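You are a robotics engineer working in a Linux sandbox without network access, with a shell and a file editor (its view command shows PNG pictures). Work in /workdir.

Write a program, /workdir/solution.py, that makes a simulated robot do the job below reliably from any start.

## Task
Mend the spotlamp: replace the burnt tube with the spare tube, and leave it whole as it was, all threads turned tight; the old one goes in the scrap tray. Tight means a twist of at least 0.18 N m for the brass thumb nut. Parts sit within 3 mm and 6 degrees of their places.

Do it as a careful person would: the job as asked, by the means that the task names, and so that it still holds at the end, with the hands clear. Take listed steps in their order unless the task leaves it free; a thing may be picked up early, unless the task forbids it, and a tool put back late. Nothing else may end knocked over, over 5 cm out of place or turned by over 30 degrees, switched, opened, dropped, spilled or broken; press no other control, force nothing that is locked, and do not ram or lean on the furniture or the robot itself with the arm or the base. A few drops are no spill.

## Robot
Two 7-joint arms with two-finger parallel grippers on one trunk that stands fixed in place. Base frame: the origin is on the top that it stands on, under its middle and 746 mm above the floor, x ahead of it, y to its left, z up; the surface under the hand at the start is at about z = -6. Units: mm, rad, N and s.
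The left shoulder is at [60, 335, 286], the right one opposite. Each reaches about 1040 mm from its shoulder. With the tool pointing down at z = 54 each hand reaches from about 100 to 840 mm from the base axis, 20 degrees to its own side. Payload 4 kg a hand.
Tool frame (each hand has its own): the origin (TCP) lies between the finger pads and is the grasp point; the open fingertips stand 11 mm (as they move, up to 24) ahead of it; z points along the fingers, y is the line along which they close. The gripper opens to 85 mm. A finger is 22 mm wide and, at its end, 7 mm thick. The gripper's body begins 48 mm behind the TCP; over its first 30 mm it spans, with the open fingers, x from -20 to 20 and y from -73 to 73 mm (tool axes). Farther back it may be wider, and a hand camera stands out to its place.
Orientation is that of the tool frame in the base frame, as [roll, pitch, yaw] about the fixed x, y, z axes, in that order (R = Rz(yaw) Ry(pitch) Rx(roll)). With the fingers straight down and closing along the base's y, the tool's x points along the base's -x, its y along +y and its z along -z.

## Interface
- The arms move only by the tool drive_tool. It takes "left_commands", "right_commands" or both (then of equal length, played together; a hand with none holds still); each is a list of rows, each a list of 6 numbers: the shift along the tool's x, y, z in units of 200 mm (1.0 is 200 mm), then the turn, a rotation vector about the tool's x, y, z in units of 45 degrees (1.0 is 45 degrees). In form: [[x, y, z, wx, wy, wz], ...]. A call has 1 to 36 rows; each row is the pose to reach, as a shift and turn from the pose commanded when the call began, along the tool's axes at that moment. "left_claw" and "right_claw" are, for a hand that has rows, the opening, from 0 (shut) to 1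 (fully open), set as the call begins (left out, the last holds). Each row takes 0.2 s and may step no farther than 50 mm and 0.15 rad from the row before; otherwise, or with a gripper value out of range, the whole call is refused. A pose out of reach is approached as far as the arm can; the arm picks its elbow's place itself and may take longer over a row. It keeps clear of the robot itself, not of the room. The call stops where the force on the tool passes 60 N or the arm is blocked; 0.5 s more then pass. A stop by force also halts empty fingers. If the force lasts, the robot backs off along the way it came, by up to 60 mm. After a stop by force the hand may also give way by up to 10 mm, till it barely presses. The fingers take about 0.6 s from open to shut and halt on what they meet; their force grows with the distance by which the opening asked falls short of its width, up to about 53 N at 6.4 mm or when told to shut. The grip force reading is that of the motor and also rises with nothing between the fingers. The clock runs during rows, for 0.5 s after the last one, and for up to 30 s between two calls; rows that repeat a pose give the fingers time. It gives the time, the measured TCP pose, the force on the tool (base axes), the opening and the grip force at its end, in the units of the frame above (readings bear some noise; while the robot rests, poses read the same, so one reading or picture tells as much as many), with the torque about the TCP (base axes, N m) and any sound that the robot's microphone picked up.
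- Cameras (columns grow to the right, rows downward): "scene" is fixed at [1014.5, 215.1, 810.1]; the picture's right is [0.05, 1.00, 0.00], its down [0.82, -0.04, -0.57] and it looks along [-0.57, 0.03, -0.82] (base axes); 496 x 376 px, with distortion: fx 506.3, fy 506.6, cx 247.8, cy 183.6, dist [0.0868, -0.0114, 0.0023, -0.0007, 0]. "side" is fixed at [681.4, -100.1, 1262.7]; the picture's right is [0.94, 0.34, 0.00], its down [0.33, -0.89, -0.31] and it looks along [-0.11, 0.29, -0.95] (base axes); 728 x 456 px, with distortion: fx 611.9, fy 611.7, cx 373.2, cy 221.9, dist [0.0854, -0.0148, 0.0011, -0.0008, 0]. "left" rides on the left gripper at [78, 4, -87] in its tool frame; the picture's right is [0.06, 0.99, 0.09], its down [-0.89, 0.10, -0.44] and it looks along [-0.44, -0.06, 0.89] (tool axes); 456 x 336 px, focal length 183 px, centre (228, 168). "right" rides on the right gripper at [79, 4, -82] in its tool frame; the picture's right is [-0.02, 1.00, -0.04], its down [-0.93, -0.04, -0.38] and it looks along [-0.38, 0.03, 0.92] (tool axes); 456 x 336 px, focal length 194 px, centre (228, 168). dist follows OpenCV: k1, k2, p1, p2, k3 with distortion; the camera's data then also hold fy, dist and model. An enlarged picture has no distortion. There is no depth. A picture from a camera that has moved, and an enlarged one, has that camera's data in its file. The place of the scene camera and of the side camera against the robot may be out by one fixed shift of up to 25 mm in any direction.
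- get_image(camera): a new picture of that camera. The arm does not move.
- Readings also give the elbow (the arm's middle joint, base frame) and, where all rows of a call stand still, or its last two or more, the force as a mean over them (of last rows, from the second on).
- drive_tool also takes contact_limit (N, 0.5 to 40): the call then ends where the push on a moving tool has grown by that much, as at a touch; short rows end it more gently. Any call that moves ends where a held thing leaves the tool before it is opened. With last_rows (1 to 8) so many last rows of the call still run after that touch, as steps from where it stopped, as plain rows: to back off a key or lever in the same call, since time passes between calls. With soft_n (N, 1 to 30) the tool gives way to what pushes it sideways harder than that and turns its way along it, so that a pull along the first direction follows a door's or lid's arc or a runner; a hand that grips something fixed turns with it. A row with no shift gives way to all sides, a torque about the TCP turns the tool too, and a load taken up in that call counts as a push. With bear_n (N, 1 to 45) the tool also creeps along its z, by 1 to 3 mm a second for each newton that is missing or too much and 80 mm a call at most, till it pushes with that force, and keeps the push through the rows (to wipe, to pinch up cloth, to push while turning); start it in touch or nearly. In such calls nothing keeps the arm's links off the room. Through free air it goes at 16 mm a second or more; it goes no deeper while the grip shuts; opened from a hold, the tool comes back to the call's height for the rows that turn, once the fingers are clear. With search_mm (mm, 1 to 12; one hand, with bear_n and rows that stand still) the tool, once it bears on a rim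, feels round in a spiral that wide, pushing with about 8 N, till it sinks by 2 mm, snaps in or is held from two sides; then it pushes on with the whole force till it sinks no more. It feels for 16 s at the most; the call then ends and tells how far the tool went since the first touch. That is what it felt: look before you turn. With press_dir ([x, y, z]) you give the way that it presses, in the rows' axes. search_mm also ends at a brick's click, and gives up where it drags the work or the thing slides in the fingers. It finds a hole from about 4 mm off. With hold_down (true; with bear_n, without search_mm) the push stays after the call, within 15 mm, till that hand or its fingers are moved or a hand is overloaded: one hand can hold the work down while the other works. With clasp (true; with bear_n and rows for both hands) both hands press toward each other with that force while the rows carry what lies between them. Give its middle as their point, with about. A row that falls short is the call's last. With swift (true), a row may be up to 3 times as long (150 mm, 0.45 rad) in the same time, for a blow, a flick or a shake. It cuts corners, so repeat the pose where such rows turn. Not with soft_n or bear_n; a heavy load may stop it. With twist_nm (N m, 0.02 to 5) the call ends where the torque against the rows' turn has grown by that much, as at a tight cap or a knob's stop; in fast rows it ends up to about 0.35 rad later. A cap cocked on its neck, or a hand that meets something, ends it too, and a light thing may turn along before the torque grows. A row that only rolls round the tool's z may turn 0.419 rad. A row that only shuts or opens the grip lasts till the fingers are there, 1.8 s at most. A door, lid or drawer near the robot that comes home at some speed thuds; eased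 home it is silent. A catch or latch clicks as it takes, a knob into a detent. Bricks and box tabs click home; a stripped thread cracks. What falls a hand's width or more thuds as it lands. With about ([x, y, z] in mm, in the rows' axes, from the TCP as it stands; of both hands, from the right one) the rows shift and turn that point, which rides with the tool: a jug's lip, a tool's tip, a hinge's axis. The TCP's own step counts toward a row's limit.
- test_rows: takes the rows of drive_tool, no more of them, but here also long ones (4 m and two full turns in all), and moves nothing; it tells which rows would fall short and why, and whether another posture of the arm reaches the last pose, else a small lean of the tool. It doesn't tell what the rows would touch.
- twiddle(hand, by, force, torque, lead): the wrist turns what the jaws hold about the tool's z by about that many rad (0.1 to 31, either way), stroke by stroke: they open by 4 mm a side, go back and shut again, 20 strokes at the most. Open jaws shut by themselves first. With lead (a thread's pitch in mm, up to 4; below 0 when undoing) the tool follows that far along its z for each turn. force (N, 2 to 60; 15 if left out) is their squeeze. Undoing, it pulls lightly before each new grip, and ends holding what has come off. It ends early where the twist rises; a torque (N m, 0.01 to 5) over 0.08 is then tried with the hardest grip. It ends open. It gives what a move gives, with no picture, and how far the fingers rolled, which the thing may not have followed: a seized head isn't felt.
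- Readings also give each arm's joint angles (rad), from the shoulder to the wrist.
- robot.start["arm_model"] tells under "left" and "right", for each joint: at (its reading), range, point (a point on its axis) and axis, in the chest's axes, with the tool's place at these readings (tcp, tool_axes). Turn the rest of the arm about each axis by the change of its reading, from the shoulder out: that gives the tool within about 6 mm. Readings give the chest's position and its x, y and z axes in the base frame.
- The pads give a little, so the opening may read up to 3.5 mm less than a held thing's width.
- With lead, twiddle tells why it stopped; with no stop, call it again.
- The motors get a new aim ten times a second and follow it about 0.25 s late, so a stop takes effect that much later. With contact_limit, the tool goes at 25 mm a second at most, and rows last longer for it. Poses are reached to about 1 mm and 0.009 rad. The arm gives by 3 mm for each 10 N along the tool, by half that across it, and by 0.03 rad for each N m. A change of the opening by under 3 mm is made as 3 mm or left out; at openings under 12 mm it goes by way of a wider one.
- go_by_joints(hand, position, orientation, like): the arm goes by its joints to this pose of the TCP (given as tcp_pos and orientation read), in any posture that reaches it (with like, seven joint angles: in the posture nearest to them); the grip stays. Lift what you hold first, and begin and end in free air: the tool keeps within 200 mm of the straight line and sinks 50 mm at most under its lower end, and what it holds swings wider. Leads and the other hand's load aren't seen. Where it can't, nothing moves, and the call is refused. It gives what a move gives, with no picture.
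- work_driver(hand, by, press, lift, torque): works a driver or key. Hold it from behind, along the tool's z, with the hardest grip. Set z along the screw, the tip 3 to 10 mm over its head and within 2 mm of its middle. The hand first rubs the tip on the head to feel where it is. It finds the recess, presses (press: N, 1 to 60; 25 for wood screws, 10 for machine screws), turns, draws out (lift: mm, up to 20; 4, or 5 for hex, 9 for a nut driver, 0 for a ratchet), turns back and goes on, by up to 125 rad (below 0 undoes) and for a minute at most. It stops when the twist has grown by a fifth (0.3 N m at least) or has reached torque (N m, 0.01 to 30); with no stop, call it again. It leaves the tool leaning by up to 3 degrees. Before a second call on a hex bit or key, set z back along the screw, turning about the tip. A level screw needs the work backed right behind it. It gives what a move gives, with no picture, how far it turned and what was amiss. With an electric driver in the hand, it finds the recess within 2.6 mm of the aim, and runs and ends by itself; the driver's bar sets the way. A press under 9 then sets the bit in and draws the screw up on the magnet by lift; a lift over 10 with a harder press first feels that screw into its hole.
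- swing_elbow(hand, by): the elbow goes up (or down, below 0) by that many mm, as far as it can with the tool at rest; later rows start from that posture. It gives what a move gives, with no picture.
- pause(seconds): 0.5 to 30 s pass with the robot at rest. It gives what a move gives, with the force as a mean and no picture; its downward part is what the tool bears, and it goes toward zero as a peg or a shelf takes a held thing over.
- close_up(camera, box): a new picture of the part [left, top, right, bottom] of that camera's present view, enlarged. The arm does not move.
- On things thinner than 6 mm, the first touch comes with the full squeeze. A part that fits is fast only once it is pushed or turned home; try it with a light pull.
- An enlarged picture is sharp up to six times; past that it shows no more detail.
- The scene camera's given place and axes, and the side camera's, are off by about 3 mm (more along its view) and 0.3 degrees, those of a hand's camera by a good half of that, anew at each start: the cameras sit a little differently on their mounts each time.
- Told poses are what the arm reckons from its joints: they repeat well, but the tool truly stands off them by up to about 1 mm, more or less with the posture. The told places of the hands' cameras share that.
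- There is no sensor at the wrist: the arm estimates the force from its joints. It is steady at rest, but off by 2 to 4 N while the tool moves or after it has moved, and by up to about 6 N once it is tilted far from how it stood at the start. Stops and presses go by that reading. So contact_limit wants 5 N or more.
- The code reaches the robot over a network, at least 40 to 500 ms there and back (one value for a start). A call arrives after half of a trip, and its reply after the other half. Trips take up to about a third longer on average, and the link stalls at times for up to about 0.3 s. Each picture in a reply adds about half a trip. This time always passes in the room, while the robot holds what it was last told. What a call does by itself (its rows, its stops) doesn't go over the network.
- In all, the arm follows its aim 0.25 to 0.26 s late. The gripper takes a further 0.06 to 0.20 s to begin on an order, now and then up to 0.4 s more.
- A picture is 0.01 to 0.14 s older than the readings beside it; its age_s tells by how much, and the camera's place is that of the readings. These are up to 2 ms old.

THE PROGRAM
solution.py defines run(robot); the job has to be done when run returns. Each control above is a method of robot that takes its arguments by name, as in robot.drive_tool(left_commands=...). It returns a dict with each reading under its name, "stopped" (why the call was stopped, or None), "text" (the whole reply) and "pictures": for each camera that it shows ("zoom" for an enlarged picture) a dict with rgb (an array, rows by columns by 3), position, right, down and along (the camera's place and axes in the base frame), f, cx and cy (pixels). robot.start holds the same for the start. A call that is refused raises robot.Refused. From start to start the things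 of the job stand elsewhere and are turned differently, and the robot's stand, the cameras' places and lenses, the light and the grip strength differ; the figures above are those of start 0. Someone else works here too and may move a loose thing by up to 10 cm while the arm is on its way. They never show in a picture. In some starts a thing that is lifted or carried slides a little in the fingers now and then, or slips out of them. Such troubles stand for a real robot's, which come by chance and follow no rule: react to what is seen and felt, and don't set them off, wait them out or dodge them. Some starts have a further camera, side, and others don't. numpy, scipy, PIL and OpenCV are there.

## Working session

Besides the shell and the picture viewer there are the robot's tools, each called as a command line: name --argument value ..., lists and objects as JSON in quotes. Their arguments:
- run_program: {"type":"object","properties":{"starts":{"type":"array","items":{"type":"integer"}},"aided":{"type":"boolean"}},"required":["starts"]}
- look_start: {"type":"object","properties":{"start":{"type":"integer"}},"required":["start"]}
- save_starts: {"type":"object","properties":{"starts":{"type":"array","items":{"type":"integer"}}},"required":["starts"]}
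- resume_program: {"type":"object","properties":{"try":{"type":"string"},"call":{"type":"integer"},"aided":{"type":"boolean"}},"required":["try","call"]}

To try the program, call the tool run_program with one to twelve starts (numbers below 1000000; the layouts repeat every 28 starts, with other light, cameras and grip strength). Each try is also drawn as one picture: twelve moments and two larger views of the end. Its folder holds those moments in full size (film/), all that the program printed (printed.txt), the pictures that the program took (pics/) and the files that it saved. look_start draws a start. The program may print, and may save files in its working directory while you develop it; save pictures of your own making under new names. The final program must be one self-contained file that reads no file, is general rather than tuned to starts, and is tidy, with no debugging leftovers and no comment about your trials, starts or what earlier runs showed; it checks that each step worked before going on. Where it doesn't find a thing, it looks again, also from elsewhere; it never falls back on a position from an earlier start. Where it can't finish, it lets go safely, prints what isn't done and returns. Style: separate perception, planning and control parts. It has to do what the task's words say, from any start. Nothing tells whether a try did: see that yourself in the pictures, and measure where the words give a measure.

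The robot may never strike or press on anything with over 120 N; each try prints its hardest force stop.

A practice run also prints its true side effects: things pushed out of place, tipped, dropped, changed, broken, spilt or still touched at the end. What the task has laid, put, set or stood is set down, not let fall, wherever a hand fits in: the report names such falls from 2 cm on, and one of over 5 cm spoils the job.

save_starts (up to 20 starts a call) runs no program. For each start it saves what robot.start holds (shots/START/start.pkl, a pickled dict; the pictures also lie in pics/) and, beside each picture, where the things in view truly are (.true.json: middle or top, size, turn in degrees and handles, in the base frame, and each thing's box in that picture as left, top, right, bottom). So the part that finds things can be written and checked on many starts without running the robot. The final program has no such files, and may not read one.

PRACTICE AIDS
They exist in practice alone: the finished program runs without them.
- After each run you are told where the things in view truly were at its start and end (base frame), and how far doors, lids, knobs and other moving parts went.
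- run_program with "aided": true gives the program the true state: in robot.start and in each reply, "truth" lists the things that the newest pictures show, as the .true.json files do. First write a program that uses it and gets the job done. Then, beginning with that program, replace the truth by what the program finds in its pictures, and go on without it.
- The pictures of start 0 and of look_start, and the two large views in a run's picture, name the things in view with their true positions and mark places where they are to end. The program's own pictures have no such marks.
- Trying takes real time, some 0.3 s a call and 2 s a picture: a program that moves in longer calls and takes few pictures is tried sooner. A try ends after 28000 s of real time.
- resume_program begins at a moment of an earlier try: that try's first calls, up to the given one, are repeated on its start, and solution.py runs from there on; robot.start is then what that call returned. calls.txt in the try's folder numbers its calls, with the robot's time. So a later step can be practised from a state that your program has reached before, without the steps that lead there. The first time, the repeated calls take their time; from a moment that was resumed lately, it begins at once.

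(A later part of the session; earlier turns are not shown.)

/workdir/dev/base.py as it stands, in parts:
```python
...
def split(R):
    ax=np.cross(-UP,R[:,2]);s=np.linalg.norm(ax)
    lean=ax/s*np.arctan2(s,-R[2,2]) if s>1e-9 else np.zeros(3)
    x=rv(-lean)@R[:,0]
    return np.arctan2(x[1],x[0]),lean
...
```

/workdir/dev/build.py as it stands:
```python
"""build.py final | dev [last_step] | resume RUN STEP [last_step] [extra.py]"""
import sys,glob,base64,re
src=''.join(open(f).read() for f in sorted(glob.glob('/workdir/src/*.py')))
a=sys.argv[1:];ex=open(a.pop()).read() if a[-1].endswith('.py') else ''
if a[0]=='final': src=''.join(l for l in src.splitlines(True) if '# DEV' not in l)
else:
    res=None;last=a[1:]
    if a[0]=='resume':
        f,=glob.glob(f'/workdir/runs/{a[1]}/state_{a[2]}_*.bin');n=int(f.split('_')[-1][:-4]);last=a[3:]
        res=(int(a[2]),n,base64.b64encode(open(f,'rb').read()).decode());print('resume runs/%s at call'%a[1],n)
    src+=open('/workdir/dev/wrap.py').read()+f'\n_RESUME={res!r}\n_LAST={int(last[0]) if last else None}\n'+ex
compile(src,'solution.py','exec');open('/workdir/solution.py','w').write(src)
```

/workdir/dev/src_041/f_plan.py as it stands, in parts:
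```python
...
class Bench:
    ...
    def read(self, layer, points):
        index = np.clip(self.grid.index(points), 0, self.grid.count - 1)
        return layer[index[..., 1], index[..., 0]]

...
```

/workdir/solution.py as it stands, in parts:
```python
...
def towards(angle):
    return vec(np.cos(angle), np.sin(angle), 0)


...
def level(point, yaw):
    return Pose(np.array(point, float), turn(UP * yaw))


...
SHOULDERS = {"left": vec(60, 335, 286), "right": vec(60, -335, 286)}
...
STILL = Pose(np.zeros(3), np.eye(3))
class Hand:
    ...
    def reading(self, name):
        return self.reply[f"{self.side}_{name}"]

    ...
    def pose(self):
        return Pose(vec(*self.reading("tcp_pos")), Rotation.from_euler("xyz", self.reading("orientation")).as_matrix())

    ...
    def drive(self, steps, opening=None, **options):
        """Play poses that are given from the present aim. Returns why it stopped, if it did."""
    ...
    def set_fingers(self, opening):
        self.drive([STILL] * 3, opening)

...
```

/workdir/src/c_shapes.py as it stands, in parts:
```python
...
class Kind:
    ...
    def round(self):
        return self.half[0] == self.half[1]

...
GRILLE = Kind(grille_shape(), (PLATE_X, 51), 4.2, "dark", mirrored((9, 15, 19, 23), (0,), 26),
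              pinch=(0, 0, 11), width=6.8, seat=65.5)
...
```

View /workdir/view/a.png

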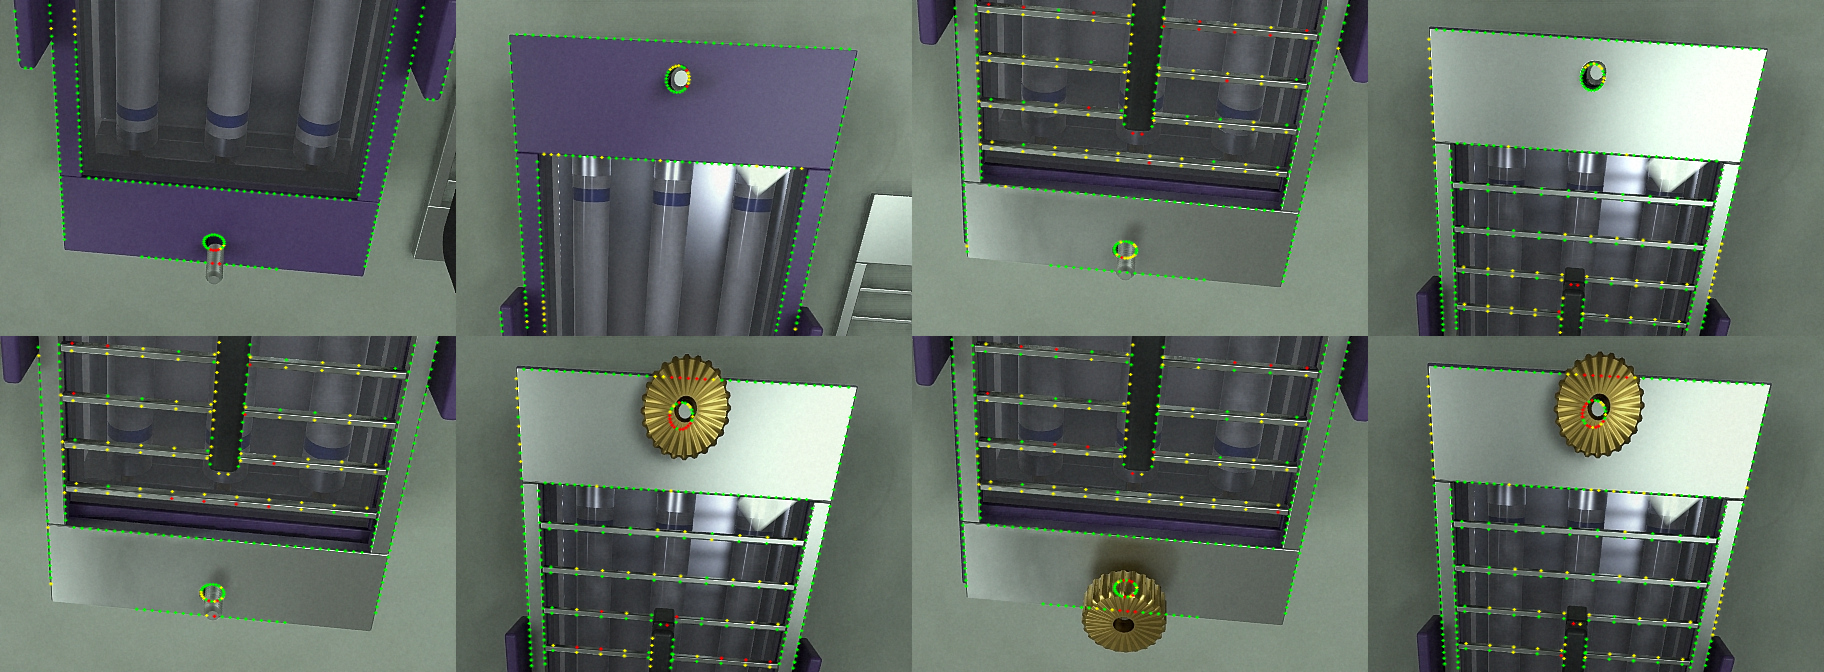

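```bash
cd /workdir && cat > dev/tgr.py <<'E'
import glob,re,sys
for f in sorted(glob.glob('/workdir/runs/%s/log.txt'%(sys.argv[1] if len(sys.argv)>1 else '0[234]*'))):
    T=open(f).read()
    if '== step 10' not in T: continue
    def part(k): return ''.join(re.findall(r'== step %d .*?(?=== step |\Z)'%k,T,re.S))
    sh=lambda k:[round(float(x),1) for x in re.findall(r'\* short (\S+)',part(k))][1:]
    G=re.findall(r"recognise GRILLE .*?tilt (\S+) .*TRUE', \[.*?, (\S+)\], \S+, (\d+), (\S+)\)",T)
    g=[x for x in re.findall(r"recognise GRILLE .*?tilt (\S+) d \[.*?(\S+)\s*\] .*",part(11))][:1]
    print(f.split('/')[-2],'ret',sh(8),'scr',sh(9),'gr',sh(10),'off',re.findall(r'\* off (\S+)',part(10)),g,'raised',re.findall(r'\* raised (\S+)',part(11)+part(12)),G[0][1:] if G else '',G[-1][1:] if G else '')
E
python3 dev/tgr.py; sed -n 800,860p src/h_job.py; cat src/g_hand.py
```

```text
022_start1 ret [0.0] scr [-0.3] gr [0.4] off ['0.669'] [('0.0', '0.5')] raised [] ('73.0', '0', '59.0') ('73.0', '0', '59.0')
022_start19 ret [0.4] scr [-0.5] gr [-0.3] off ['1.186'] [('0.1', '0.37')] raised ['0.970', '0.803'] ('81.0', '0', '66.0') ('81.0', '0', '66.0')
022_start20 ret [0.9] scr [0.5] gr [0.6] off ['1.157'] [('0.1', '0.47')] raised ['0.811', '1.319'] ('74.0', '0', '59.0') ('74.0', '0', '59.0')
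022_start3 ret [-0.2] scr [-0.6] gr [0.1] off ['1.262'] [('0.3', '0.11')] raised ['1.027', '0.802'] ('78.0', '0', '64.0') ('78.0', '0', '64.0')
022_start6 ret [32.3, 32.1, 32.3, -0.3, -0.0, 32.7, 32.4, 30.7, 0.2, -0.1, 32.4, 32.3, 0.4] scr [21.1, 20.9, 19.7, -0.9, -0.6, 21.0, 20.4, 19.9, -0.5, -0.8, 20.1, 20.9, 20.6, -1.0, -0.1, 19.7, 20.5, 20.3, -0.6, 0.3, 7.0, 5.0, -0.9] gr [14.6, 16.3, 15.1, 0.3, 0.6, 0.7] off ['0.897'] [('0.5', '-0.08')] raised ['0.007', '0'] ('77.0', '0', '63.0') ('77.0', '0', '63.0')
023_start1 ret [-0.0] scr [-0.5] gr [1.5] off ['0.911'] [('0.0', '0.3')] raised ['0.089', '0.000'] ('73.0', '0', '59.0') ('73.0', '0', '59.0')
023_start10 ret [1.3] scr [0.2] gr [0.8] off ['1.060'] [('0.1', '0.27')] raised ['0.563', '1.089'] ('78.0', '0', '64.0') ('78.0', '0', '64.0')
023_start19 ret [0.2] scr [-1.0] gr [-0.2] off ['0.830'] [('0.3', '-0.19')] raised ['1.017', '0.814'] ('81.0', '0', '66.0') ('81.0', '0', '66.0')
023_start22 ret [0.5] scr [-0.1] gr [0.2] off ['0.330'] [('0.1', '0.')] raised ['0.000', '0.000'] ('72.0', '0', '58.0') ('72.0', '0', '58.0')
023_start24 ret [-1.2] scr [-1.0] gr [0.4] off ['0.957'] [('0.2', '-0.2')] raised ['0.609', '0.062'] ('71.0', '0', '57.0') ('71.0', '0', '57.0')
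023_start26 ret [-0.3] scr [-0.8] gr [0.9] off ['2.697'] [('0.7', '0.9')] raised ['1.000', '1.104'] ('80.0', '0', '65.0') ('80.0', '0', '65.0')
023_start27 ret [-0.8] scr [-1.1] gr [1.5] off ['1.130'] [('0.4', '0.38')] raised ['1.408', '1.491'] ('74.0', '0', '60.0') ('74.0', '0', '60.0')
023_start3 ret [-0.8] scr [-0.7] gr [0.4] off ['1.286'] [('0.3', '0.27')] raised ['1.358', '0.917'] ('78.0', '0', '64.0') ('78.0', '0', '64.0')
023_start6 ret [-0.3] scr [19.6, -0.8] gr [15.4, 0.6] off ['1.078'] [('0.4', '-0.02')] raised ['0.346', '0.589'] ('77.0', '0', '63.0') ('77.0', '0', '63.0')
033_start58 ret [-1.6] scr [5.9, 21.1, 1.5] gr [0.2] off ['1.461'] [('0.3', '0.36')] raised ['0.308', '0.318'] ('71.0', '0', '56.0') ('71.0', '0', '56.0')
033_start60 ret [28.1, 32.0, 16.5, 0.2] scr [6.6, 8.3, 19.6, 20.2, -0.6] gr [1.5] off ['2.380'] [('0.5', '1.06')] raised ['0.000', '0.000'] ('74.0', '0', '60.0') ('74.0', '0', '60.0')
033_start61 ret [-0.2] scr [-1.7] gr [0.2] off ['1.591'] [('0.3', '-0.02')] raised ['0.845', '0.653'] ('74.0', '0', '60.0') ('74.0', '0', '60.0')
033_start63 ret [-0.2] scr [6.0, -2.1] gr [1.1] off ['1.031'] [('0.3', '0.34')] raised ['1.185', '0.000'] ('76.0', '0', '61.0') ('76.0', '0', '61.0')
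033_start64 ret [-0.1] scr [-0.8] gr [0.7] off ['0.411'] [('0.2', '0.51')] raised ['0.418', '0.268'] ('80.0', '0', '65.0') ('80.0', '0', '65.0')
033_start67 ret [18.3, 19.7, -0.1] scr [6.2, 21.5, -0.7] gr [0.9] off ['1.398'] [('0.0', '0.45')] raised ['0.941', '0.348'] ('81.0', '0', '66.0') ('81.0', '0', '66.0')
033_start68 ret [0.1] scr [-0.8] gr [0.2] off ['0.336'] [('0.2', '0.03')] raised ['0.558', '1.008'] ('81.0', '0', '66.0') ('34.0', '0', '19.0')
033_start71 ret [-0.3] scr [3.7, -0.5] gr [-0.1] off ['1.034'] [('0.2', '0.02')] raised ['0.000', '0.875'] ('73.0', '0', '59.0') ('73.0', '0', '59.0')
033_start72 ret [-0.3] scr [-0.4] gr [0.2] off ['0.568'] [('0.2', '0.09')] raised ['1.353', '0.981'] ('73.0', '0', '59.0') ('73.0', '0', '59.0')
033_start73 ret [0.0] scr [-0.9] gr [2.0] off ['2.134'] [('0.6', '1.24')] raised ['1.218', '1.454'] ('77.0', '0', '62.0') ('77.0', '0', '62.0')
036_start22 ret [0.7] scr [-0.2] gr [1.1] off ['0.772'] [('0.2', '0.26')] raised ['0.664', '0.722'] ('72.0', '0', '58.0') ('72.0', '0', '58.0')
036_start3 ret [0.8] scr [-0.6] gr [0.6] off ['0.662'] [('0.2', '0.18')] raised ['1.205', '1.523'] ('78.0', '0', '64.0') ('78.0', '0', '64.0')
036_start60 ret [0.6] scr [-0.2] gr [0.3] off ['2.227'] [('0.6', '1.09')] raised ['0.145', '0.000'] ('74.0', '0', '60.0') ('74.0', '0', '60.0')
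036_start61 ret [4.7, -0.1] scr [-0.4] gr [0.2] off ['0.714'] [('0.2', '0.22')] raised ['0.670', '0.427'] ('74.0', '0', '60.0') ('74.0', '0', '60.0')
036_start69 ret [-0.1] scr [0.3] gr [-0.1] off ['0.695'] [('0.2', '0.21')] raised ['1.181', '0.399'] ('82.0', '0', '67.0') ('82.0', '0', '67.0')
036_start71 ret [-0.3] scr [5.4, -0.4] gr [-0.2] off ['1.162'] [('0.3', '0.01')] raised ['0.000', '0.000'] ('73.0', '0', '59.0') ('73.0', '0', '59.0')
036_start73 ret [-0.1] scr [-0.6] gr [-0.2, 0.0] off ['0.835'] [('0.1', '-0.08')] raised ['0.703', '0.803'] ('77.0', '0', '62.0') ('77.0', '0', '62.0')
036_start79 ret [-0.6] scr [-1.5] gr [15.4, -0.3] off ['1.325'] [('0.2', '0.17')] raised ['0.677', '0.539'] ('79.0', '0', '65.0') ('79.0', '0', '64.0')
036_start81 ret [-0.2] scr [-1.6] gr [-0.5] off ['1.303'] [('0.4', '-0.13')] raised ['0.116', '0.393'] ('83.0', '0', '68.0') ('83.0', '0', '68.0')
037_start22 ret [0.4] scr [21.0, -0.1] gr [0.2] off ['0.784'] [('0.2', '0.38')] raised ['1.270', '0.737'] ('72.0', '0', '58.0') ('72.0', '0', '58.0')
037_start3 ret [0.9] scr [-0.2] gr [0.2] off ['1.200'] [('0.2', '0.3')] raised ['1.286', '0.231'] ('78.0', '0', '64.0') ('78.0', '0', '64.0')
037_start57 ret [-0.4] scr [-0.9] gr [0.9] off ['1.072'] [('0.1', '0.04')] raised ['0.854', '0.963'] ('73.0', '0', '59.0') ('73.0', '0', '59.0')
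037_start69 ret [0.2] scr [-0.8] gr [0.1] off ['0.952'] [('0.2', '0.04')] raised ['2.307', '2.273'] ('82.0', '0', '67.0') ('82.0', '0', '67.0')
037_start70 ret [1.0] scr [-0.7] gr [0.6] off ['0.967'] [('0.4', '0.18')] raised ['0.000', '0.720'] ('84.0', '0', '69.0') ('84.0', '0', '69.0')
037_start74 ret [-0.6] scr [-0.2] gr [1.1] off ['1.003'] [('0.1', '-0.05')] raised ['0.307', '0.858'] ('70.0', '0', '57.0') ('70.0', '0', '57.0')
037_start75 ret [0.2] scr [-0.3] gr [-0.1] off ['1.062'] [('0.2', '0.09')] raised ['0.268', '0.764'] ('81.0', '0', '66.0') ('80.0', '0', '66.0')
037_start76 ret [0.8] scr [-0.8] gr [0.2] off ['0.394'] [('0.1', '0.02')] raised ['1.990', '2.659', '1.814'] ('74.0', '0', '59.0') ('74.0', '0', '59.0')
037_start77 ret [-0.9] scr [-0.9] gr [15.3, -0.5] off ['0.581'] [('0.2', '0.05')] raised ['0.013', '0.994'] ('80.0', '0', '66.0') ('80.0', '0', '66.0')
037_start80 ret [-0.1] scr [-0.8] gr [0.5] off ['1.133'] [('0.2', '0.08')] raised ['0.966', '0.750'] ('71.0', '0', '57.0') ('71.0', '0', '57.0')
037_start82 ret [-0.2] scr [-1.0] gr [-0.4] off ['1.173'] [('0.1', '-0.13')] raised ['0.000', '0.000'] ('80.0', '0', '65.0') ('80.0', '0', '65.0')
037_start83 ret [0.7] scr [-1.0] gr [0.5] off ['1.069'] [('0.1', '0.28')] raised ['1.784', '0.830'] ('74.0', '0', '60.0') ('74.0', '0', '60.0')
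038_start57 ret [0.2] scr [-1.1] gr [-0.2, 0.3] off ['1.345'] [('0.1', '-0.06')] raised ['1.692', '0.911'] ('73.0', '0', '59.0') ('73.0', '0', '59.0')
038_start61 ret [-0.7] scr [0.1] gr [0.3] off ['0.631'] [('0.3', '-0.4')] raised ['0.900', '0.617'] ('74.0', '0', '60.0') ('74.0', '0', '60.0')
038_start75 ret [0.3] scr [-0.3, -0.7] gr [0.4] off ['0.715'] [('0.2', '0.47')] raised ['0.781'] ('81.0', '0', '66.0') ('81.0', '0', '66.0')
038_start76 ret [0.8] scr [-0.8] gr [0.7] off ['1.208'] [('0.1', '0.26')] raised ['0.615', '1.393'] ('74.0', '0', '59.0') ('74.0', '0', '59.0')
038_start79 ret [-0.9] scr [-2.0] gr [-0.1] off ['0.692'] [('0.2', '0.23')] raised ['0.636', '0.022'] ('79.0', '0', '65.0') ('78.0', '0', '64.0')
038_start80 ret [17.4, -0.4] scr [-0.5] gr [0.3] off ['0.589'] [('0.1', '-0.09')] raised ['1.386', '0.998'] ('71.0', '0', '57.0') ('71.0', '0', '57.0')
038_start82 ret [-0.1] scr [0.2] gr [0.1] off ['1.207'] [('0.3', '-0.19')] raised ['0.000', '0.000'] ('80.0', '0', '65.0') ('80.0', '0', '65.0')
038_start83 ret [0.6] scr [-1.1] gr [0.1] off ['1.282'] [('0.1', '0.22')] raised ['2.350', '1.376'] ('74.0', '0', '60.0') ('74.0', '0', '60.0')
044_start104 ret [21.3, 21.1, 2.7, 35.5, 2.2, -0.1, 2.7, 0.1, 2.4] scr [22.6, 24.6, 23.8, 1.7] gr [19.2, 19.3, 15.4, 2.9, 19.3, 2.9, 0.4, 18.8, 18.7, 19.6, 2.9, 19.5, 2.7, -0.3, 2.7, 19.7, 19.4, 2.8, 19.3, 3.0, -0.4, 19.3, 18.9, 18.9, 3.1, 19.0, 2.1, 0.3, 19.4, 19.4, 2.7, 3.0, 19.3, 3.0] off [] [] raised [] ('74.0', '0', '59.0') ('49.0', '0', '34.0')
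044_start116 ret [-2.3] scr [-1.4] gr [-1.2] off ['1.801'] [('0.2', '-1.62')] raised [] ('74.0', '0', '60.0') ('74.0', '0', '60.0')
044_start121 ret [0.4] scr [0.3] gr [] off [] [] raised [] ('74.0', '0', '60.0') ('8.0', '0', '-6.0')
045_start116 ret [-0.5] scr [-1.1] gr [-0.1] off ['1.872'] [('0.2', '-1.12')] raised ['2.850', '0.000'] ('74.0', '0', '60.0') ('74.0', '0', '60.0')
046_start104 ret [0.5] scr [-0.1] gr [1.0] off ['0.738'] [('0.1', '0.13')] raised ['0.621', '0.335'] ('74.0', '0', '59.0') ('74.0', '0', '59.0')
046_start116 ret [0.4] scr [0.3] gr [0.8] off ['0.731'] [('0.2', '0.25')] raised ['0.104', '0.324'] ('74.0', '0', '60.0') ('74.0', '0', '60.0')
046_start118 ret [-0.3] scr [-1.8] gr [0.1] off ['1.074'] [('0.2', '-0.19')] raised ['0.019', '0.275'] ('77.0', '0', '63.0') ('77.0', '0', '63.0')
046_start119 ret [-1.1] scr [21.2, 0.3] gr [0.1] off ['2.483'] [('0.5', '1.12')] raised ['2.828', '0.000', '0.000'] ('76.0', '0', '61.0') ('76.0', '0', '61.0')
046_start121 ret [-0.7] scr [5.2, 0.5] gr [1.7] off ['2.759'] [('0.6', '1.24')] raised ['2.447', '1.492'] ('74.0', '0', '60.0') ('75.0', '1', '60.0')
046_start123 ret [-1.4] scr [-1.6] gr [1.1] off ['1.582'] [('0.5', '0.43')] raised ['0.000', '0.000'] ('81.0', '0', '66.0') ('81.0', '0', '66.0')
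046_start124 ret [0.4] scr [-0.6] gr [0.3] off ['1.087'] [('0.2', '-0.17')] raised ['0.405', '0.338'] ('81.0', '0', '66.0') ('81.0', '0', '66.0')
046_start125 ret [-1.2] scr [-1.1] gr [-0.6] off ['1.415'] [('0.2', '-0.36')] raised ['0.000', '0.000'] ('82.0', '0', '67.0') ('82.0', '0', '67.0')
        if nut.fitted:
            self.grasp_nut(nut)
        else:
            self.start_nut(nut)
        tight = self.run_nut(nut, 1) and nut.raised < 2.5 and self.tighten_nut(nut)
        self.measure_rise(nut)
        if not tight or nut.raised > 3.5:
            raise Trouble(f"the {nut.name} did not come tight on the grille")

    def leave_lamp(self):
        self.place = self.home
        self.place_lamp(5.)


def run(robot):
    job = Job(robot)
    steps = job.steps()
    while steps and job.persist(*steps[0][1:]):
        steps.pop(0)
    job.withdraw()
    print("Not done: " + "; ".join(step[0] for step in steps) + "." if steps else "The spotlamp is mended.")
# ======================================================================================
# Control: one arm with its gripper and camera
# ======================================================================================

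TOUCH = 6.5   # N: a push that counts as a touch
GIVE = 0.3    # mm per N along the tool
WIDE_OPEN = 85.
STILL = Pose(np.zeros(3), np.eye(3))


class Hand:
    def __init__(self, robot, side):
        self.robot, self.side, self.reply = robot, side, robot.start
        self.sense = -1 if side == "left" else 1   # the way that its first and last joints count
        self.mount, self.light = np.zeros(6), None
        self.lens = robot.start["pictures"].get(side) or robot.get_image(camera=side)["pictures"][side]
        first = View(self.lens)
        self.camera = self.pose.inverse() * Pose(first.eye, first.axes)
        edge = self.pose.R.T @ first.ray((first.centre[0], 0))
        self.foresight = edge[0] / edge[2]   # how far the camera sees ahead of itself, as a share of the distance

    def reading(self, name):
        return self.reply[f"{self.side}_{name}"]

    @property
    def pose(self):
        return Pose(vec(*self.reading("tcp_pos")), Rotation.from_euler("xyz", self.reading("orientation")).as_matrix())

    @property
    def heading(self):
        return heading_and_lean(self.pose.R)[0]

    @property
    def opening(self):
        return self.reading("grip_width")

    @property
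    def wrist(self):
        return self.sense * self.reading("joint angles")[6]

    @property
    def shoulder(self):
        return self.sense * self.reading("joint angles")[0]

    @property
    def twist(self):
        """The torque that resists a clockwise turn of the upright tool."""
        return self.reading("wrist_torque")[2]

    @property
    def contorted(self):
        """Whether the shoulder faces away from the hand, where it soon meets its stop."""
        return abs(wrap(self.shoulder - azimuth(self.side, self.pose.p))) > 1.4

    def straighten(self):
        """Bring the arm into its plain posture, the elbow up, with the tool a little higher."""
        first, last = self.sense * azimuth(self.side, self.pose.p), self.sense * wrist_angle(self.side, self.pose)
        plain = vec(first, 0.3, 0, 1.3, 0, 1.5, last)
        self.reply = self.robot.go_by_joints(hand=self.side, position=(self.pose.p + 50 * UP).tolist(),
                                             orientation=self.reading("orientation"), like=plain.tolist())

    def drive(self, steps, opening=None, **options):
        """Play poses that are given from the present aim. Returns why it stopped, if it did."""
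        rows = [[float(x) for x in (*step.p / 200, *turn_of(step.R) / (np.pi / 4))] for step in steps]
        options[f"{self.side}_commands"] = rows
        if opening is not None:
            options[f"{self.side}_claw"] = float(np.clip(opening / WIDE_OPEN, 0, 1))
        self.reply = self.robot.drive_tool(**options)
        return self.reply["stopped"]

    def follow(self, path, opening=None):
        """Go along poses through free air."""
        for poses in (path, path[-1:]):
            self._play(poses, opening)
            if norm(self.reading("wrist_force")) > 2 * TOUCH:
                raise Trouble("the hand has met something")
            if norm(self.pose.p - path[-1].p) < 8:
                return
        raise Trouble("the arm does not reach that far")

    def _play(self, path, opening):
        poses = [self.pose]
        for pose in path:
            last = poses[-1]
            step = last.inverse() * pose
            count = int(max(norm(step.p) / 48, norm(turn_of(step.R)) / 0.145)) + 1
            poses += [last * step.part_way((k + 1) / count) for k in range(count)]
        while len(poses) > 1:
            steps = [poses[0].inverse() * pose for pose in poses[1:37]]
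            steps = list(takewhile(lambda s: norm(turn_of(s.R)) < 3, steps))
            stopped = self.drive(steps, opening)
            if stopped:
                raise Trouble(stopped)
            poses = poses[len(steps):]

    def travel(self, target, opening=None, stride=45.):
        self.follow(path_through(self.side, stations(self.side, self.wrist, self.pose, target), stride), opening)

    def trim(self, target, points, tolerance, tries=10):
        """Nudge the tool till these points of it stand over their places at the target pose."""
        target = lean_into_reach(self.side, target)
        for attempt in range(tries):
            error = target(points) - self.pose(points)
            if norm(error[:, :2], axis=1).max() < tolerance * (1 + attempt / tries) and abs(error[:, 2].mean()) < 1:
                return
            stopped = self.drive([(self.pose.inverse() * target).part_way(0.7)] * 2)
            if stopped:
                raise Trouble(stopped)

    def slide(self, direction, legs, limit=TOUCH):
        """Go straight by (distance, stride) legs, or till the tool meets something: then tell why."""
        marks, gone, start = [], 0., self.pose
        for distance, stride in legs:
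            if distance > 0:
                marks += list(gone + np.linspace(0, distance, int(distance / stride) + 2)[1:])
                gone += distance
        poses = [start] + [lean_into_reach(self.side, start.shifted(mark * direction), reach=FULL_REACH + 2)
                           for mark in marks]
        for first in range(0, len(marks), 36):
            steps = [poses[first].inverse() * pose for pose in poses[first + 1:first + 37]]
            stopped = self.drive(steps, contact_limit=limit)
            if stopped:
                return stopped
        return None

    def set_fingers(self, opening):
        self.drive([STILL] * 3, opening)

    def ease(self):
        """Open the fingers a little, and take back the push with which the upright tool bears down."""
        self.drive([Pose(-GIVE * max(self.reading("wrist_force")[2], 0) * UP, np.eye(3))] * 3, self.opening + 10)

    def roll(self, by, stride=0.14):
        """Turn about the tool's z by less than a half turn, following a nut's thread."""
        angles = np.linspace(0, by, int(abs(by) / stride) + 2)[1:]
        self.drive([Pose(UP * PITCH * angle / (2 * np.pi), turn(UP * angle)) for angle in angles])

    def twiddle(self, by, torque):
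        """Turn a nut by finger strokes; returns why that ended early, if it did, and how far they turned."""
        self.reply = self.robot.twiddle(hand=self.side, by=by, force=50., torque=torque,
                                        lead=float(np.copysign(PITCH, by)))
        return self.reply["stopped"] or "", self.reply.get("fingers rolled", 0.)

    def look(self, points=None, margin=10.):
        """A picture from the hand's camera, enlarged onto the points if there are any."""
        if points is None:
            picture = self.robot.get_image(camera=self.side)["pictures"][self.side]
        else:
            camera = self.pose * self.camera
            whole = View(dict(self.lens, position=camera.p, right=camera.R[:, 0], down=camera.R[:, 1],
                              along=camera.R[:, 2]), self.mount)
            picture = self._enlarge(whole.box_round(points, margin))
        return View(picture, self.mount, self.pose, self.opening, self.light)

    def look_wide(self):
        """All that the camera sees, twice as fine as a plain picture: put together from its quarters."""
        rows, columns = (size // 2 for size in np.shape(self.lens["rgb"])[:2])
        tiles = [[self._enlarge([x, y, x + columns, y + rows]) for x in (0, columns)] for y in (0, rows)]
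        rgb = np.vstack([np.hstack([tile["rgb"] for tile in row]) for row in tiles])
        return View(dict(tiles[0][0], rgb=rgb), self.mount, self.pose, self.opening, self.light)

    def look_in_depth(self):
        """Two plain pictures from places a little apart."""
        first = self.look()
        self.travel(self.pose.shifted(-35 * towards(azimuth(self.side, self.pose.p))))
        return first, self.look()

    def _enlarge(self, box):
        return self.robot.close_up(camera=self.side, box=box)["pictures"]["zoom"]

    def viewpoint(self, point, distance, heading, lean=(0., 0., 0.), slant=0.25):
        """The tool's pose that has the point this far under the camera, and `slant` of that behind it."""
        R = tool_axes(heading, lean)
        tool = Pose(point - R @ (self.camera.p + vec(-slant, 0, 1) * distance), R)
        return lean_into_reach(self.side, tool, point, EASY_REACH)
```

```bash
cd /workdir && for r in 046_start119 036_start60 033_start73; do echo $r; awk '/== step 10/,/== step 11/' runs/$r/log.txt | grep -B1 "short" | cut -c1-170 | tail -2; done; python3 dev/build.py final && cat >> solution.py <<'E'

def run(robot):
    side = max(SHOULDERS, key=lambda s: robot.start[s + "_grasp_force"])
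    hand = Hand(robot, side)
    def tell(tag):
        t = robot.get_image(camera=side)["truth"]
        t = t if isinstance(t, list) else t.get("things", t)
        print(tag, hand.pose.p.round(1), np.round(hand.reading("wrist_force"), 1), hand.reply.get("stopped"),
              [(x["name"], x["centre"], x.get("tilt"), x.get("bottom"), x["size"][2:]) for x in t if x["name"] in ("safety grille", "lamp housing", "filter screen")])
        return t
    print([x for x in tell("before") if "grille" in x["name"]])
    for radius in (1.2, 2.):
        hand.drive([level(radius * towards(a), 0.) for a in np.arange(0, 4 * np.pi, 0.6)] + [STILL] * 2, bear_n=6)
        tell(radius)
    hand.set_fingers(19)
    tell("open")
E
```

```text
046_start119
488 drive l 18 {'contac': 6.5} t 1133.9 [530.6, 47.6, 97.8] h-125.6 [ 0.2 -0.4] F [1.6, 0.4, 2.1] Tz 0.02 w 7.5 g 32.8 j 1.314 j1 -0.3 e570 STOP stopped in row 18 (left h
  * short 0.101 [-0.38 -0.17]
036_start60
325 drive l 18 {'contac': 6.5} t 948.1 [593.1, 206.8, 97.1] h19.9 [-0.2 -0.3] F [-0.8, -0.9, 0.6] Tz -0.15 w 7.2 g 73.3 j -0.429 j1 0.1 e588 STOP stopped in row 18 (left 
  * short 0.264 [-0.04 -0.11]
033_start73
315 drive r 18 {'contac': 6.5} t 991.0 [551.5, -248.7, 104.5] h-4.8 [-0.3  0.4] F [-2.0, 1.0, -1.1] Tz 0.07 w 8.1 g 60.9 j -0.311 j1 0.3 e616 STOP stopped in row 14 (righ
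  * short 1.951 [ 0.09 -0.09]
```

resume_program --try "runs/046_start121" --call 366 --aided true

```text
start 121: the program ran to its end; ended at 1122 s after 8 calls; force stops 0; side effects: the hand isn't clear of uv grille; picture: runs/047_start121/film.png
truly, at the start (base frame, mm): lamp housing middle [447.0, -182.0, 35.0], turned -38.0 degrees; tube middle [427.0, -208.0, 34.0], turned -38.0 degrees; spare tube middle [677.0, -263.0, 2.0], turned 53.0 degrees; tube middle [466.0, -157.0, 34.0], turned -38.0 degrees; tube retainer middle [447.0, -182.0, 49.0], turned -38.0 degrees; filter screen middle [447.0, -182.0, 66.0], turned -38.0 degrees; safety grille middle [447.0, -182.0, 74.0], turned -38.0 degrees; brass thumb nut middle [378.0, -129.0, 72.0], turned -38.0 degrees; brass thumb nut middle [516.0, -236.0, 72.0], turned -38.0 degrees; burnt tube middle [447.0, -182.0, 34.0], turned -38.0 degrees; scrap top [770.0, -123.0, -2.0], turned -100.0 degrees; spotlamp leaflet middle [628.0, 134.0, 138.0], turned 5.0 degrees; ointment mill leaflet middle [484.0, 351.0, 138.0], turned -173.0 degrees
truly, at the end (base frame, mm): lamp housing middle [447.0, -182.0, 35.0], turned -38.0 degrees; tube middle [427.0, -208.0, 34.0], turned -38.0 degrees; spare tube middle [447.0, -183.0, 34.0], turned -38.0 degrees; tube middle [466.0, -157.0, 34.0], turned -38.0 degrees; tube retainer middle [447.0, -182.0, 49.0], turned -38.0 degrees; filter screen middle [448.0, -182.0, 66.0], turned -38.0 degrees; safety grille middle [447.0, -182.0, 74.0], turned -38.0 degrees; brass thumb nut middle [578.0, -289.0, 2.0], turned -98.0 degrees; brass thumb nut middle [594.0, -113.0, 2.0], turned -76.0 degrees; burnt tube middle [770.0, -123.0, 5.0],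 turned -10.0 degrees; scrap top [770.0, -123.0, -2.0], turned -100.0 degrees; scrap tray middle [770.0, -123.0, 8.0], turned -100.0 degrees; spotlamp leaflet middle [628.0, 134.0, 138.0], turned 5.0 degrees; tube rest middle [784.0, -245.0, 4.0], turned 19.0 degrees; gear guard middle [189.0, 517.0, 51.0], turned -175.0 degrees; gear guard middle [137.0, 487.0, 51.0], turned 10.0 degrees
before [ 446.9 -181.4   95.6] [-1.1 -0.8  4. ] stopped in row 15 (right hand): the force on the tool changed by as much as was asked; the commanded pose now lies on the row's line, as far along as the tool got [('lamp housing', [447.0, -182.0, 35.0], 0, None, [82.0]), ('filter screen', [448.0, -182.0, 66.0], 0, None, [23.0]), ('safety grille', [447.0, -181.0, 75.0], 0, None, [28.0])]
[{'name': 'safety grille', 'centre': [447.0, -181.0, 75.0], 'size': [193.0, 101.0, 28.0], 'yaw': -38.0, 'tilt': 0, 'foot_top_z': [60.0, 90.0]}]
1.2 [ 446.5 -181.3   95.1] [-0.2 -0.9  5.2] None [('lamp housing', [447.0, -182.0, 35.0], 0, None, [82.0]), ('filter screen', [448.0, -182.0, 66.0], 0, None, [23.0]), ('safety grille', [447.0, -181.0, 74.0], 0, None, [28.0])]
2.0 [ 447.3 -181.7   95.2] [ 1.6 -1.5  5.3] None [('lamp housing', [447.0, -182.0, 35.0], 0, None, [82.0]), ('filter screen', [448.0, -182.0, 66.0], 0, None, [23.0]), ('safety grille', [447.0, -182.0, 74.0], 0, None, [28.0])]
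open [ 447.2 -181.7   94.8] [ 1.9 -0.2  0.4] None [('lamp housing', [447.0, -182.0, 35.0], 0, None, [82.0]), ('filter screen', [448.0, -182.0, 66.0], 0, None, [23.0]), ('safety grille', [447.0, -182.0, 74.0], 0, None, [28.0])]
```

```bash
cd /workdir && sed -i 's/x.get("bottom"), x\["size"\]\[2:\]/x.get("foot_top_z")/; s/^    print(\[x for x in tell("before").*/    tell("before")/; s/for radius in (1.2, 2.)/for radius in (0., 1.5, 2.)/; s/hand.reply.get("stopped"),/(hand.reply.get("stopped") or "")[:20],/' solution.py && tail -16 solution.py
```

```text
def run(robot):
    side = max(SHOULDERS, key=lambda s: robot.start[s + "_grasp_force"])
    hand = Hand(robot, side)
    def tell(tag):
        t = robot.get_image(camera=side)["truth"]
        t = t if isinstance(t, list) else t.get("things", t)
        print(tag, hand.pose.p.round(1), np.round(hand.reading("wrist_force"), 1), (hand.reply.get("stopped") or "")[:20],
              [(x["name"], x["centre"], x.get("tilt"), x.get("foot_top_z")) for x in t if x["name"] in ("safety grille", "lamp housing", "filter screen")])
        return t
    tell("before")
    for radius in (0., 1.5, 2.):
        hand.drive([level(radius * towards(a), 0.) for a in np.arange(0, 4 * np.pi, 0.6)] + [STILL] * 2, bear_n=6)
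        tell(radius)
    hand.set_fingers(19)
    tell("open")
```

resume_program --try "runs/046_start119" --call 488 --aided true

```text
start 119: the program ran to its end; ended at 1154 s after 10 calls; force stops 0; side effects: the hand isn't clear of uv screen; picture: runs/048_start119/film.png
truly, at the start (base frame, mm): 
truly, at the end (base frame, mm): 
before [530.9  47.4  97.8] [1.6 0.4 2.1] stopped in row 18 (l []
0.0 [531.   47.1  97.8] [1.8 0.2 4. ]  []
1.5 [531.4  47.1  97.8] [ 2.7 -0.2  2.6]  []
2.0 [531.8  47.1  97.8] [1.7 0.4 3.2]  []
open [531.7  47.2  97.7] [ 1.3  0.7 -2.1]  []
```

resume_program --try "runs/033_start73" --call 315 --aided true

```text
start 73: the program ran to its end; ended at 1012 s after 10 calls; force stops 0; side effects: the hand isn't clear of uv grille; picture: runs/049_start73/film.png
truly, at the start (base frame, mm): lamp housing middle [550.0, -249.0, 36.0], turned -5.0 degrees; tube middle [547.0, -283.0, 34.0], turned -5.0 degrees; spare tube middle [773.0, -313.0, 14.0], turned 12.0 degrees; tube middle [553.0, -216.0, 34.0], turned -5.0 degrees; tube retainer middle [550.0, -249.0, 50.0], turned -5.0 degrees; filter screen middle [550.0, -249.0, 68.0], turned -5.0 degrees; safety grille middle [550.0, -249.0, 77.0], turned -5.0 degrees; brass thumb nut middle [458.0, -241.0, 77.0], turned 11.0 degrees; brass thumb nut middle [642.0, -258.0, 75.0], turned -5.0 degrees; burnt tube middle [550.0, -249.0, 34.0], turned -5.0 degrees; scrap top [806.0, -129.0, -4.0], turned 81.0 degrees; spotlamp leaflet middle [656.0, 96.0, 128.0], turned 6.0 degrees; tube rest middle [773.0, -312.0, 3.0], turned 12.0 degrees; ointment mill leaflet middle [494.0, 316.0, 128.0], turned -170.0 degrees; scrap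 tray middle [806.0, -129.0, 7.0], turned 81.0 degrees
truly, at the end (base frame, mm): lamp housing middle [552.0, -249.0, 36.0], turned -5.0 degrees; tube middle [548.0, -283.0, 34.0], turned -5.0 degrees; spare tube middle [552.0, -249.0, 34.0], turned -5.0 degrees; tube middle [554.0, -215.0, 34.0], turned -5.0 degrees; tube retainer middle [553.0, -249.0, 50.0], turned -5.0 degrees; filter screen middle [553.0, -248.0, 68.0], turned -5.0 degrees; safety grille middle [552.0, -248.0, 77.0], turned -5.0 degrees; brass thumb nut middle [437.0, -374.0, 0.0], turned 84.0 degrees; brass thumb nut middle [352.0, -321.0, 0.0], turned 78.0 degrees; burnt tube middle [806.0, -130.0, 4.0], turned -9.0 degrees; scrap top [806.0, -130.0, -4.0], turned 81.0 degrees; tube rest middle [773.0, -312.0, 3.0], turned 12.0 degrees; scrap tray middle [806.0, -130.0, 7.0], turned 81.0 degrees; spotlamp leaflet middle [656.0, 96.0, 128.0], turned 6.0 degrees; ointment mill leaflet middle [494.0, 316.0, 128.0], turned -170.0 degrees
before [ 551.3 -248.8  104.3] [-2.   1.  -1.1] stopped in row 14 (r [('lamp housing', [550.0, -249.0, 36.0], 0, [-8.0, 79.0]), ('filter screen', [551.0, -249.0, 68.0], 0, [56.0, 80.0]), ('safety grille', [551.0, -249.0, 79.0], 0, [64.0, 94.0])]
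0.0 [ 551.  -248.7  103.3] [-3.6 -0.4  6. ]  [('lamp housing', [550.0, -249.0, 36.0], 0, [-8.0, 79.0]), ('filter screen', [551.0, -248.0, 68.0], 0, [56.0, 80.0]), ('safety grille', [551.0, -249.0, 78.0], 1, [62.0, 94.0])]
1.5 [ 552.  -248.8  102.1] [-1.4  1.5  0.8]  [('lamp housing', [551.0, -249.0, 36.0], 0, [-8.0, 79.0]), ('filter screen', [552.0, -248.0, 68.0], 0, [56.0, 80.0]), ('safety grille', [552.0, -249.0, 77.0], 0, [62.0, 92.0])]
2.0 [ 552.9 -248.4  101. ] [ 1.2 -0.8  5.9]  [('lamp housing', [552.0, -249.0, 36.0], 0, [-8.0, 79.0]), ('filter screen', [553.0, -248.0, 68.0], 0, [56.0, 80.0]), ('safety grille', [552.0, -248.0, 77.0], 0, [62.0, 92.0])]
open [ 552.6 -248.3  100.9] [0.8 0.6 0. ]  [('lamp housing', [552.0, -249.0, 36.0], 0, [-8.0, 79.0]), ('filter screen', [553.0, -248.0, 68.0], 0, [56.0, 80.0]), ('safety grille', [552.0, -248.0, 77.0], 0, [62.0, 92.0])]
```

resume_program --try "runs/036_start60" --call 325 --aided true

```text
start 60: the program ran to its end; ended at 970 s after 10 calls; force stops 0; side effects: the hand isn't clear of uv screen; picture: runs/050_start60/film.png
truly, at the start (base frame, mm): lamp housing middle [594.0, 207.0, 36.0], turned 20.0 degrees; tube middle [605.0, 177.0, 35.0], turned 20.0 degrees; spare tube middle [548.0, 390.0, 3.0], turned 28.0 degrees; tube middle [583.0, 237.0, 35.0], turned 20.0 degrees; tube retainer middle [594.0, 207.0, 49.0], turned 20.0 degrees; filter screen middle [594.0, 207.0, 66.0], turned 20.0 degrees; safety grille middle [594.0, 207.0, 74.0], turned 20.0 degrees; brass thumb nut middle [513.0, 178.0, 72.0], turned 20.0 degrees; brass thumb nut middle [675.0, 237.0, 72.0], turned 20.0 degrees; burnt tube middle [594.0, 207.0, 35.0], turned 20.0 degrees; scrap top [714.0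, 447.0, -1.0], turned 48.0 degrees; spotlamp leaflet middle [389.0, 488.0, 119.0], turned 37.0 degrees; scrap tray middle [714.0, 447.0, 9.0], turned 48.0 degrees; ointment mill leaflet middle [164.0, 613.0, 119.0], turned -137.0 degrees
truly, at the end (base frame, mm): lamp housing middle [594.0, 208.0, 36.0], turned 20.0 degrees; tube middle [605.0, 178.0, 35.0], turned 20.0 degrees; spare tube middle [595.0, 208.0, 35.0], turned 20.0 degrees; tube middle [583.0, 237.0, 35.0], turned 20.0 degrees; tube retainer middle [593.0, 207.0, 49.0], turned 20.0 degrees; filter screen middle [594.0, 207.0, 66.0], turned 20.0 degrees; safety grille middle [594.0, 208.0, 74.0], turned 20.0 degrees; brass thumb nut middle [453.0, 44.0, 3.0], turned 89.0 degrees; brass thumb nut middle [428.0, 107.0, 3.0], turned 76.0 degrees; burnt tube middle [716.0, 446.0, 6.0], turned -42.0 degrees; scrap top [715.0, 447.0, -1.0], turned 48.0 degrees; tube rest middle [806.0, 314.0, 5.0], turned 37.0 degrees; scrap tray middle [715.0, 447.0, 9.0], turned 48.0 degrees; spotlamp leaflet middle [389.0, 488.0, 119.0], turned 37.0 degrees
before [593.2 206.8  96.9] [-0.8 -0.9  0.6] stopped in row 18 (l [('lamp housing', [594.0, 208.0, 36.0], 0, [-5.0, 76.0]), ('filter screen', [594.0, 208.0, 66.0], 0, [55.0, 77.0]), ('safety grille', [593.0, 208.0, 75.0], 1, [60.0, 90.0])]
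0.0 [594.5 207.1  95.6] [-2.   0.   6.4]  [('lamp housing', [594.0, 208.0, 36.0], 0, [-5.0, 76.0]), ('filter screen', [594.0, 208.0, 66.0], 0, [55.0, 77.0]), ('safety grille', [594.0, 208.0, 74.0], 0, [60.0, 88.0])]
1.5 [594.3 207.3  95.4] [-1.3 -1.   4.5]  [('lamp housing', [594.0, 208.0, 36.0], 0, [-5.0, 76.0]), ('filter screen', [594.0, 207.0, 66.0], 0, [55.0, 77.0]), ('safety grille', [594.0, 208.0, 74.0], 0, [60.0, 88.0])]
2.0 [594.4 207.3  95.2] [-0.4 -1.8  3.8]  [('lamp housing', [594.0, 208.0, 36.0], 0, [-5.0, 76.0]), ('filter screen', [594.0, 207.0, 66.0], 0, [55.0, 77.0]), ('safety grille', [594.0, 208.0, 74.0], 0, [60.0, 88.0])]
open [594.3 207.3  95.2] [-1.2 -0.7  1. ]  [('lamp housing', [594.0, 208.0, 36.0], 0, [-5.0, 76.0]), ('filter screen', [594.0, 207.0, 66.0], 0, [55.0, 77.0]), ('safety grille', [594.0, 208.0, 74.0], 0, [60.0, 88.0])]
```

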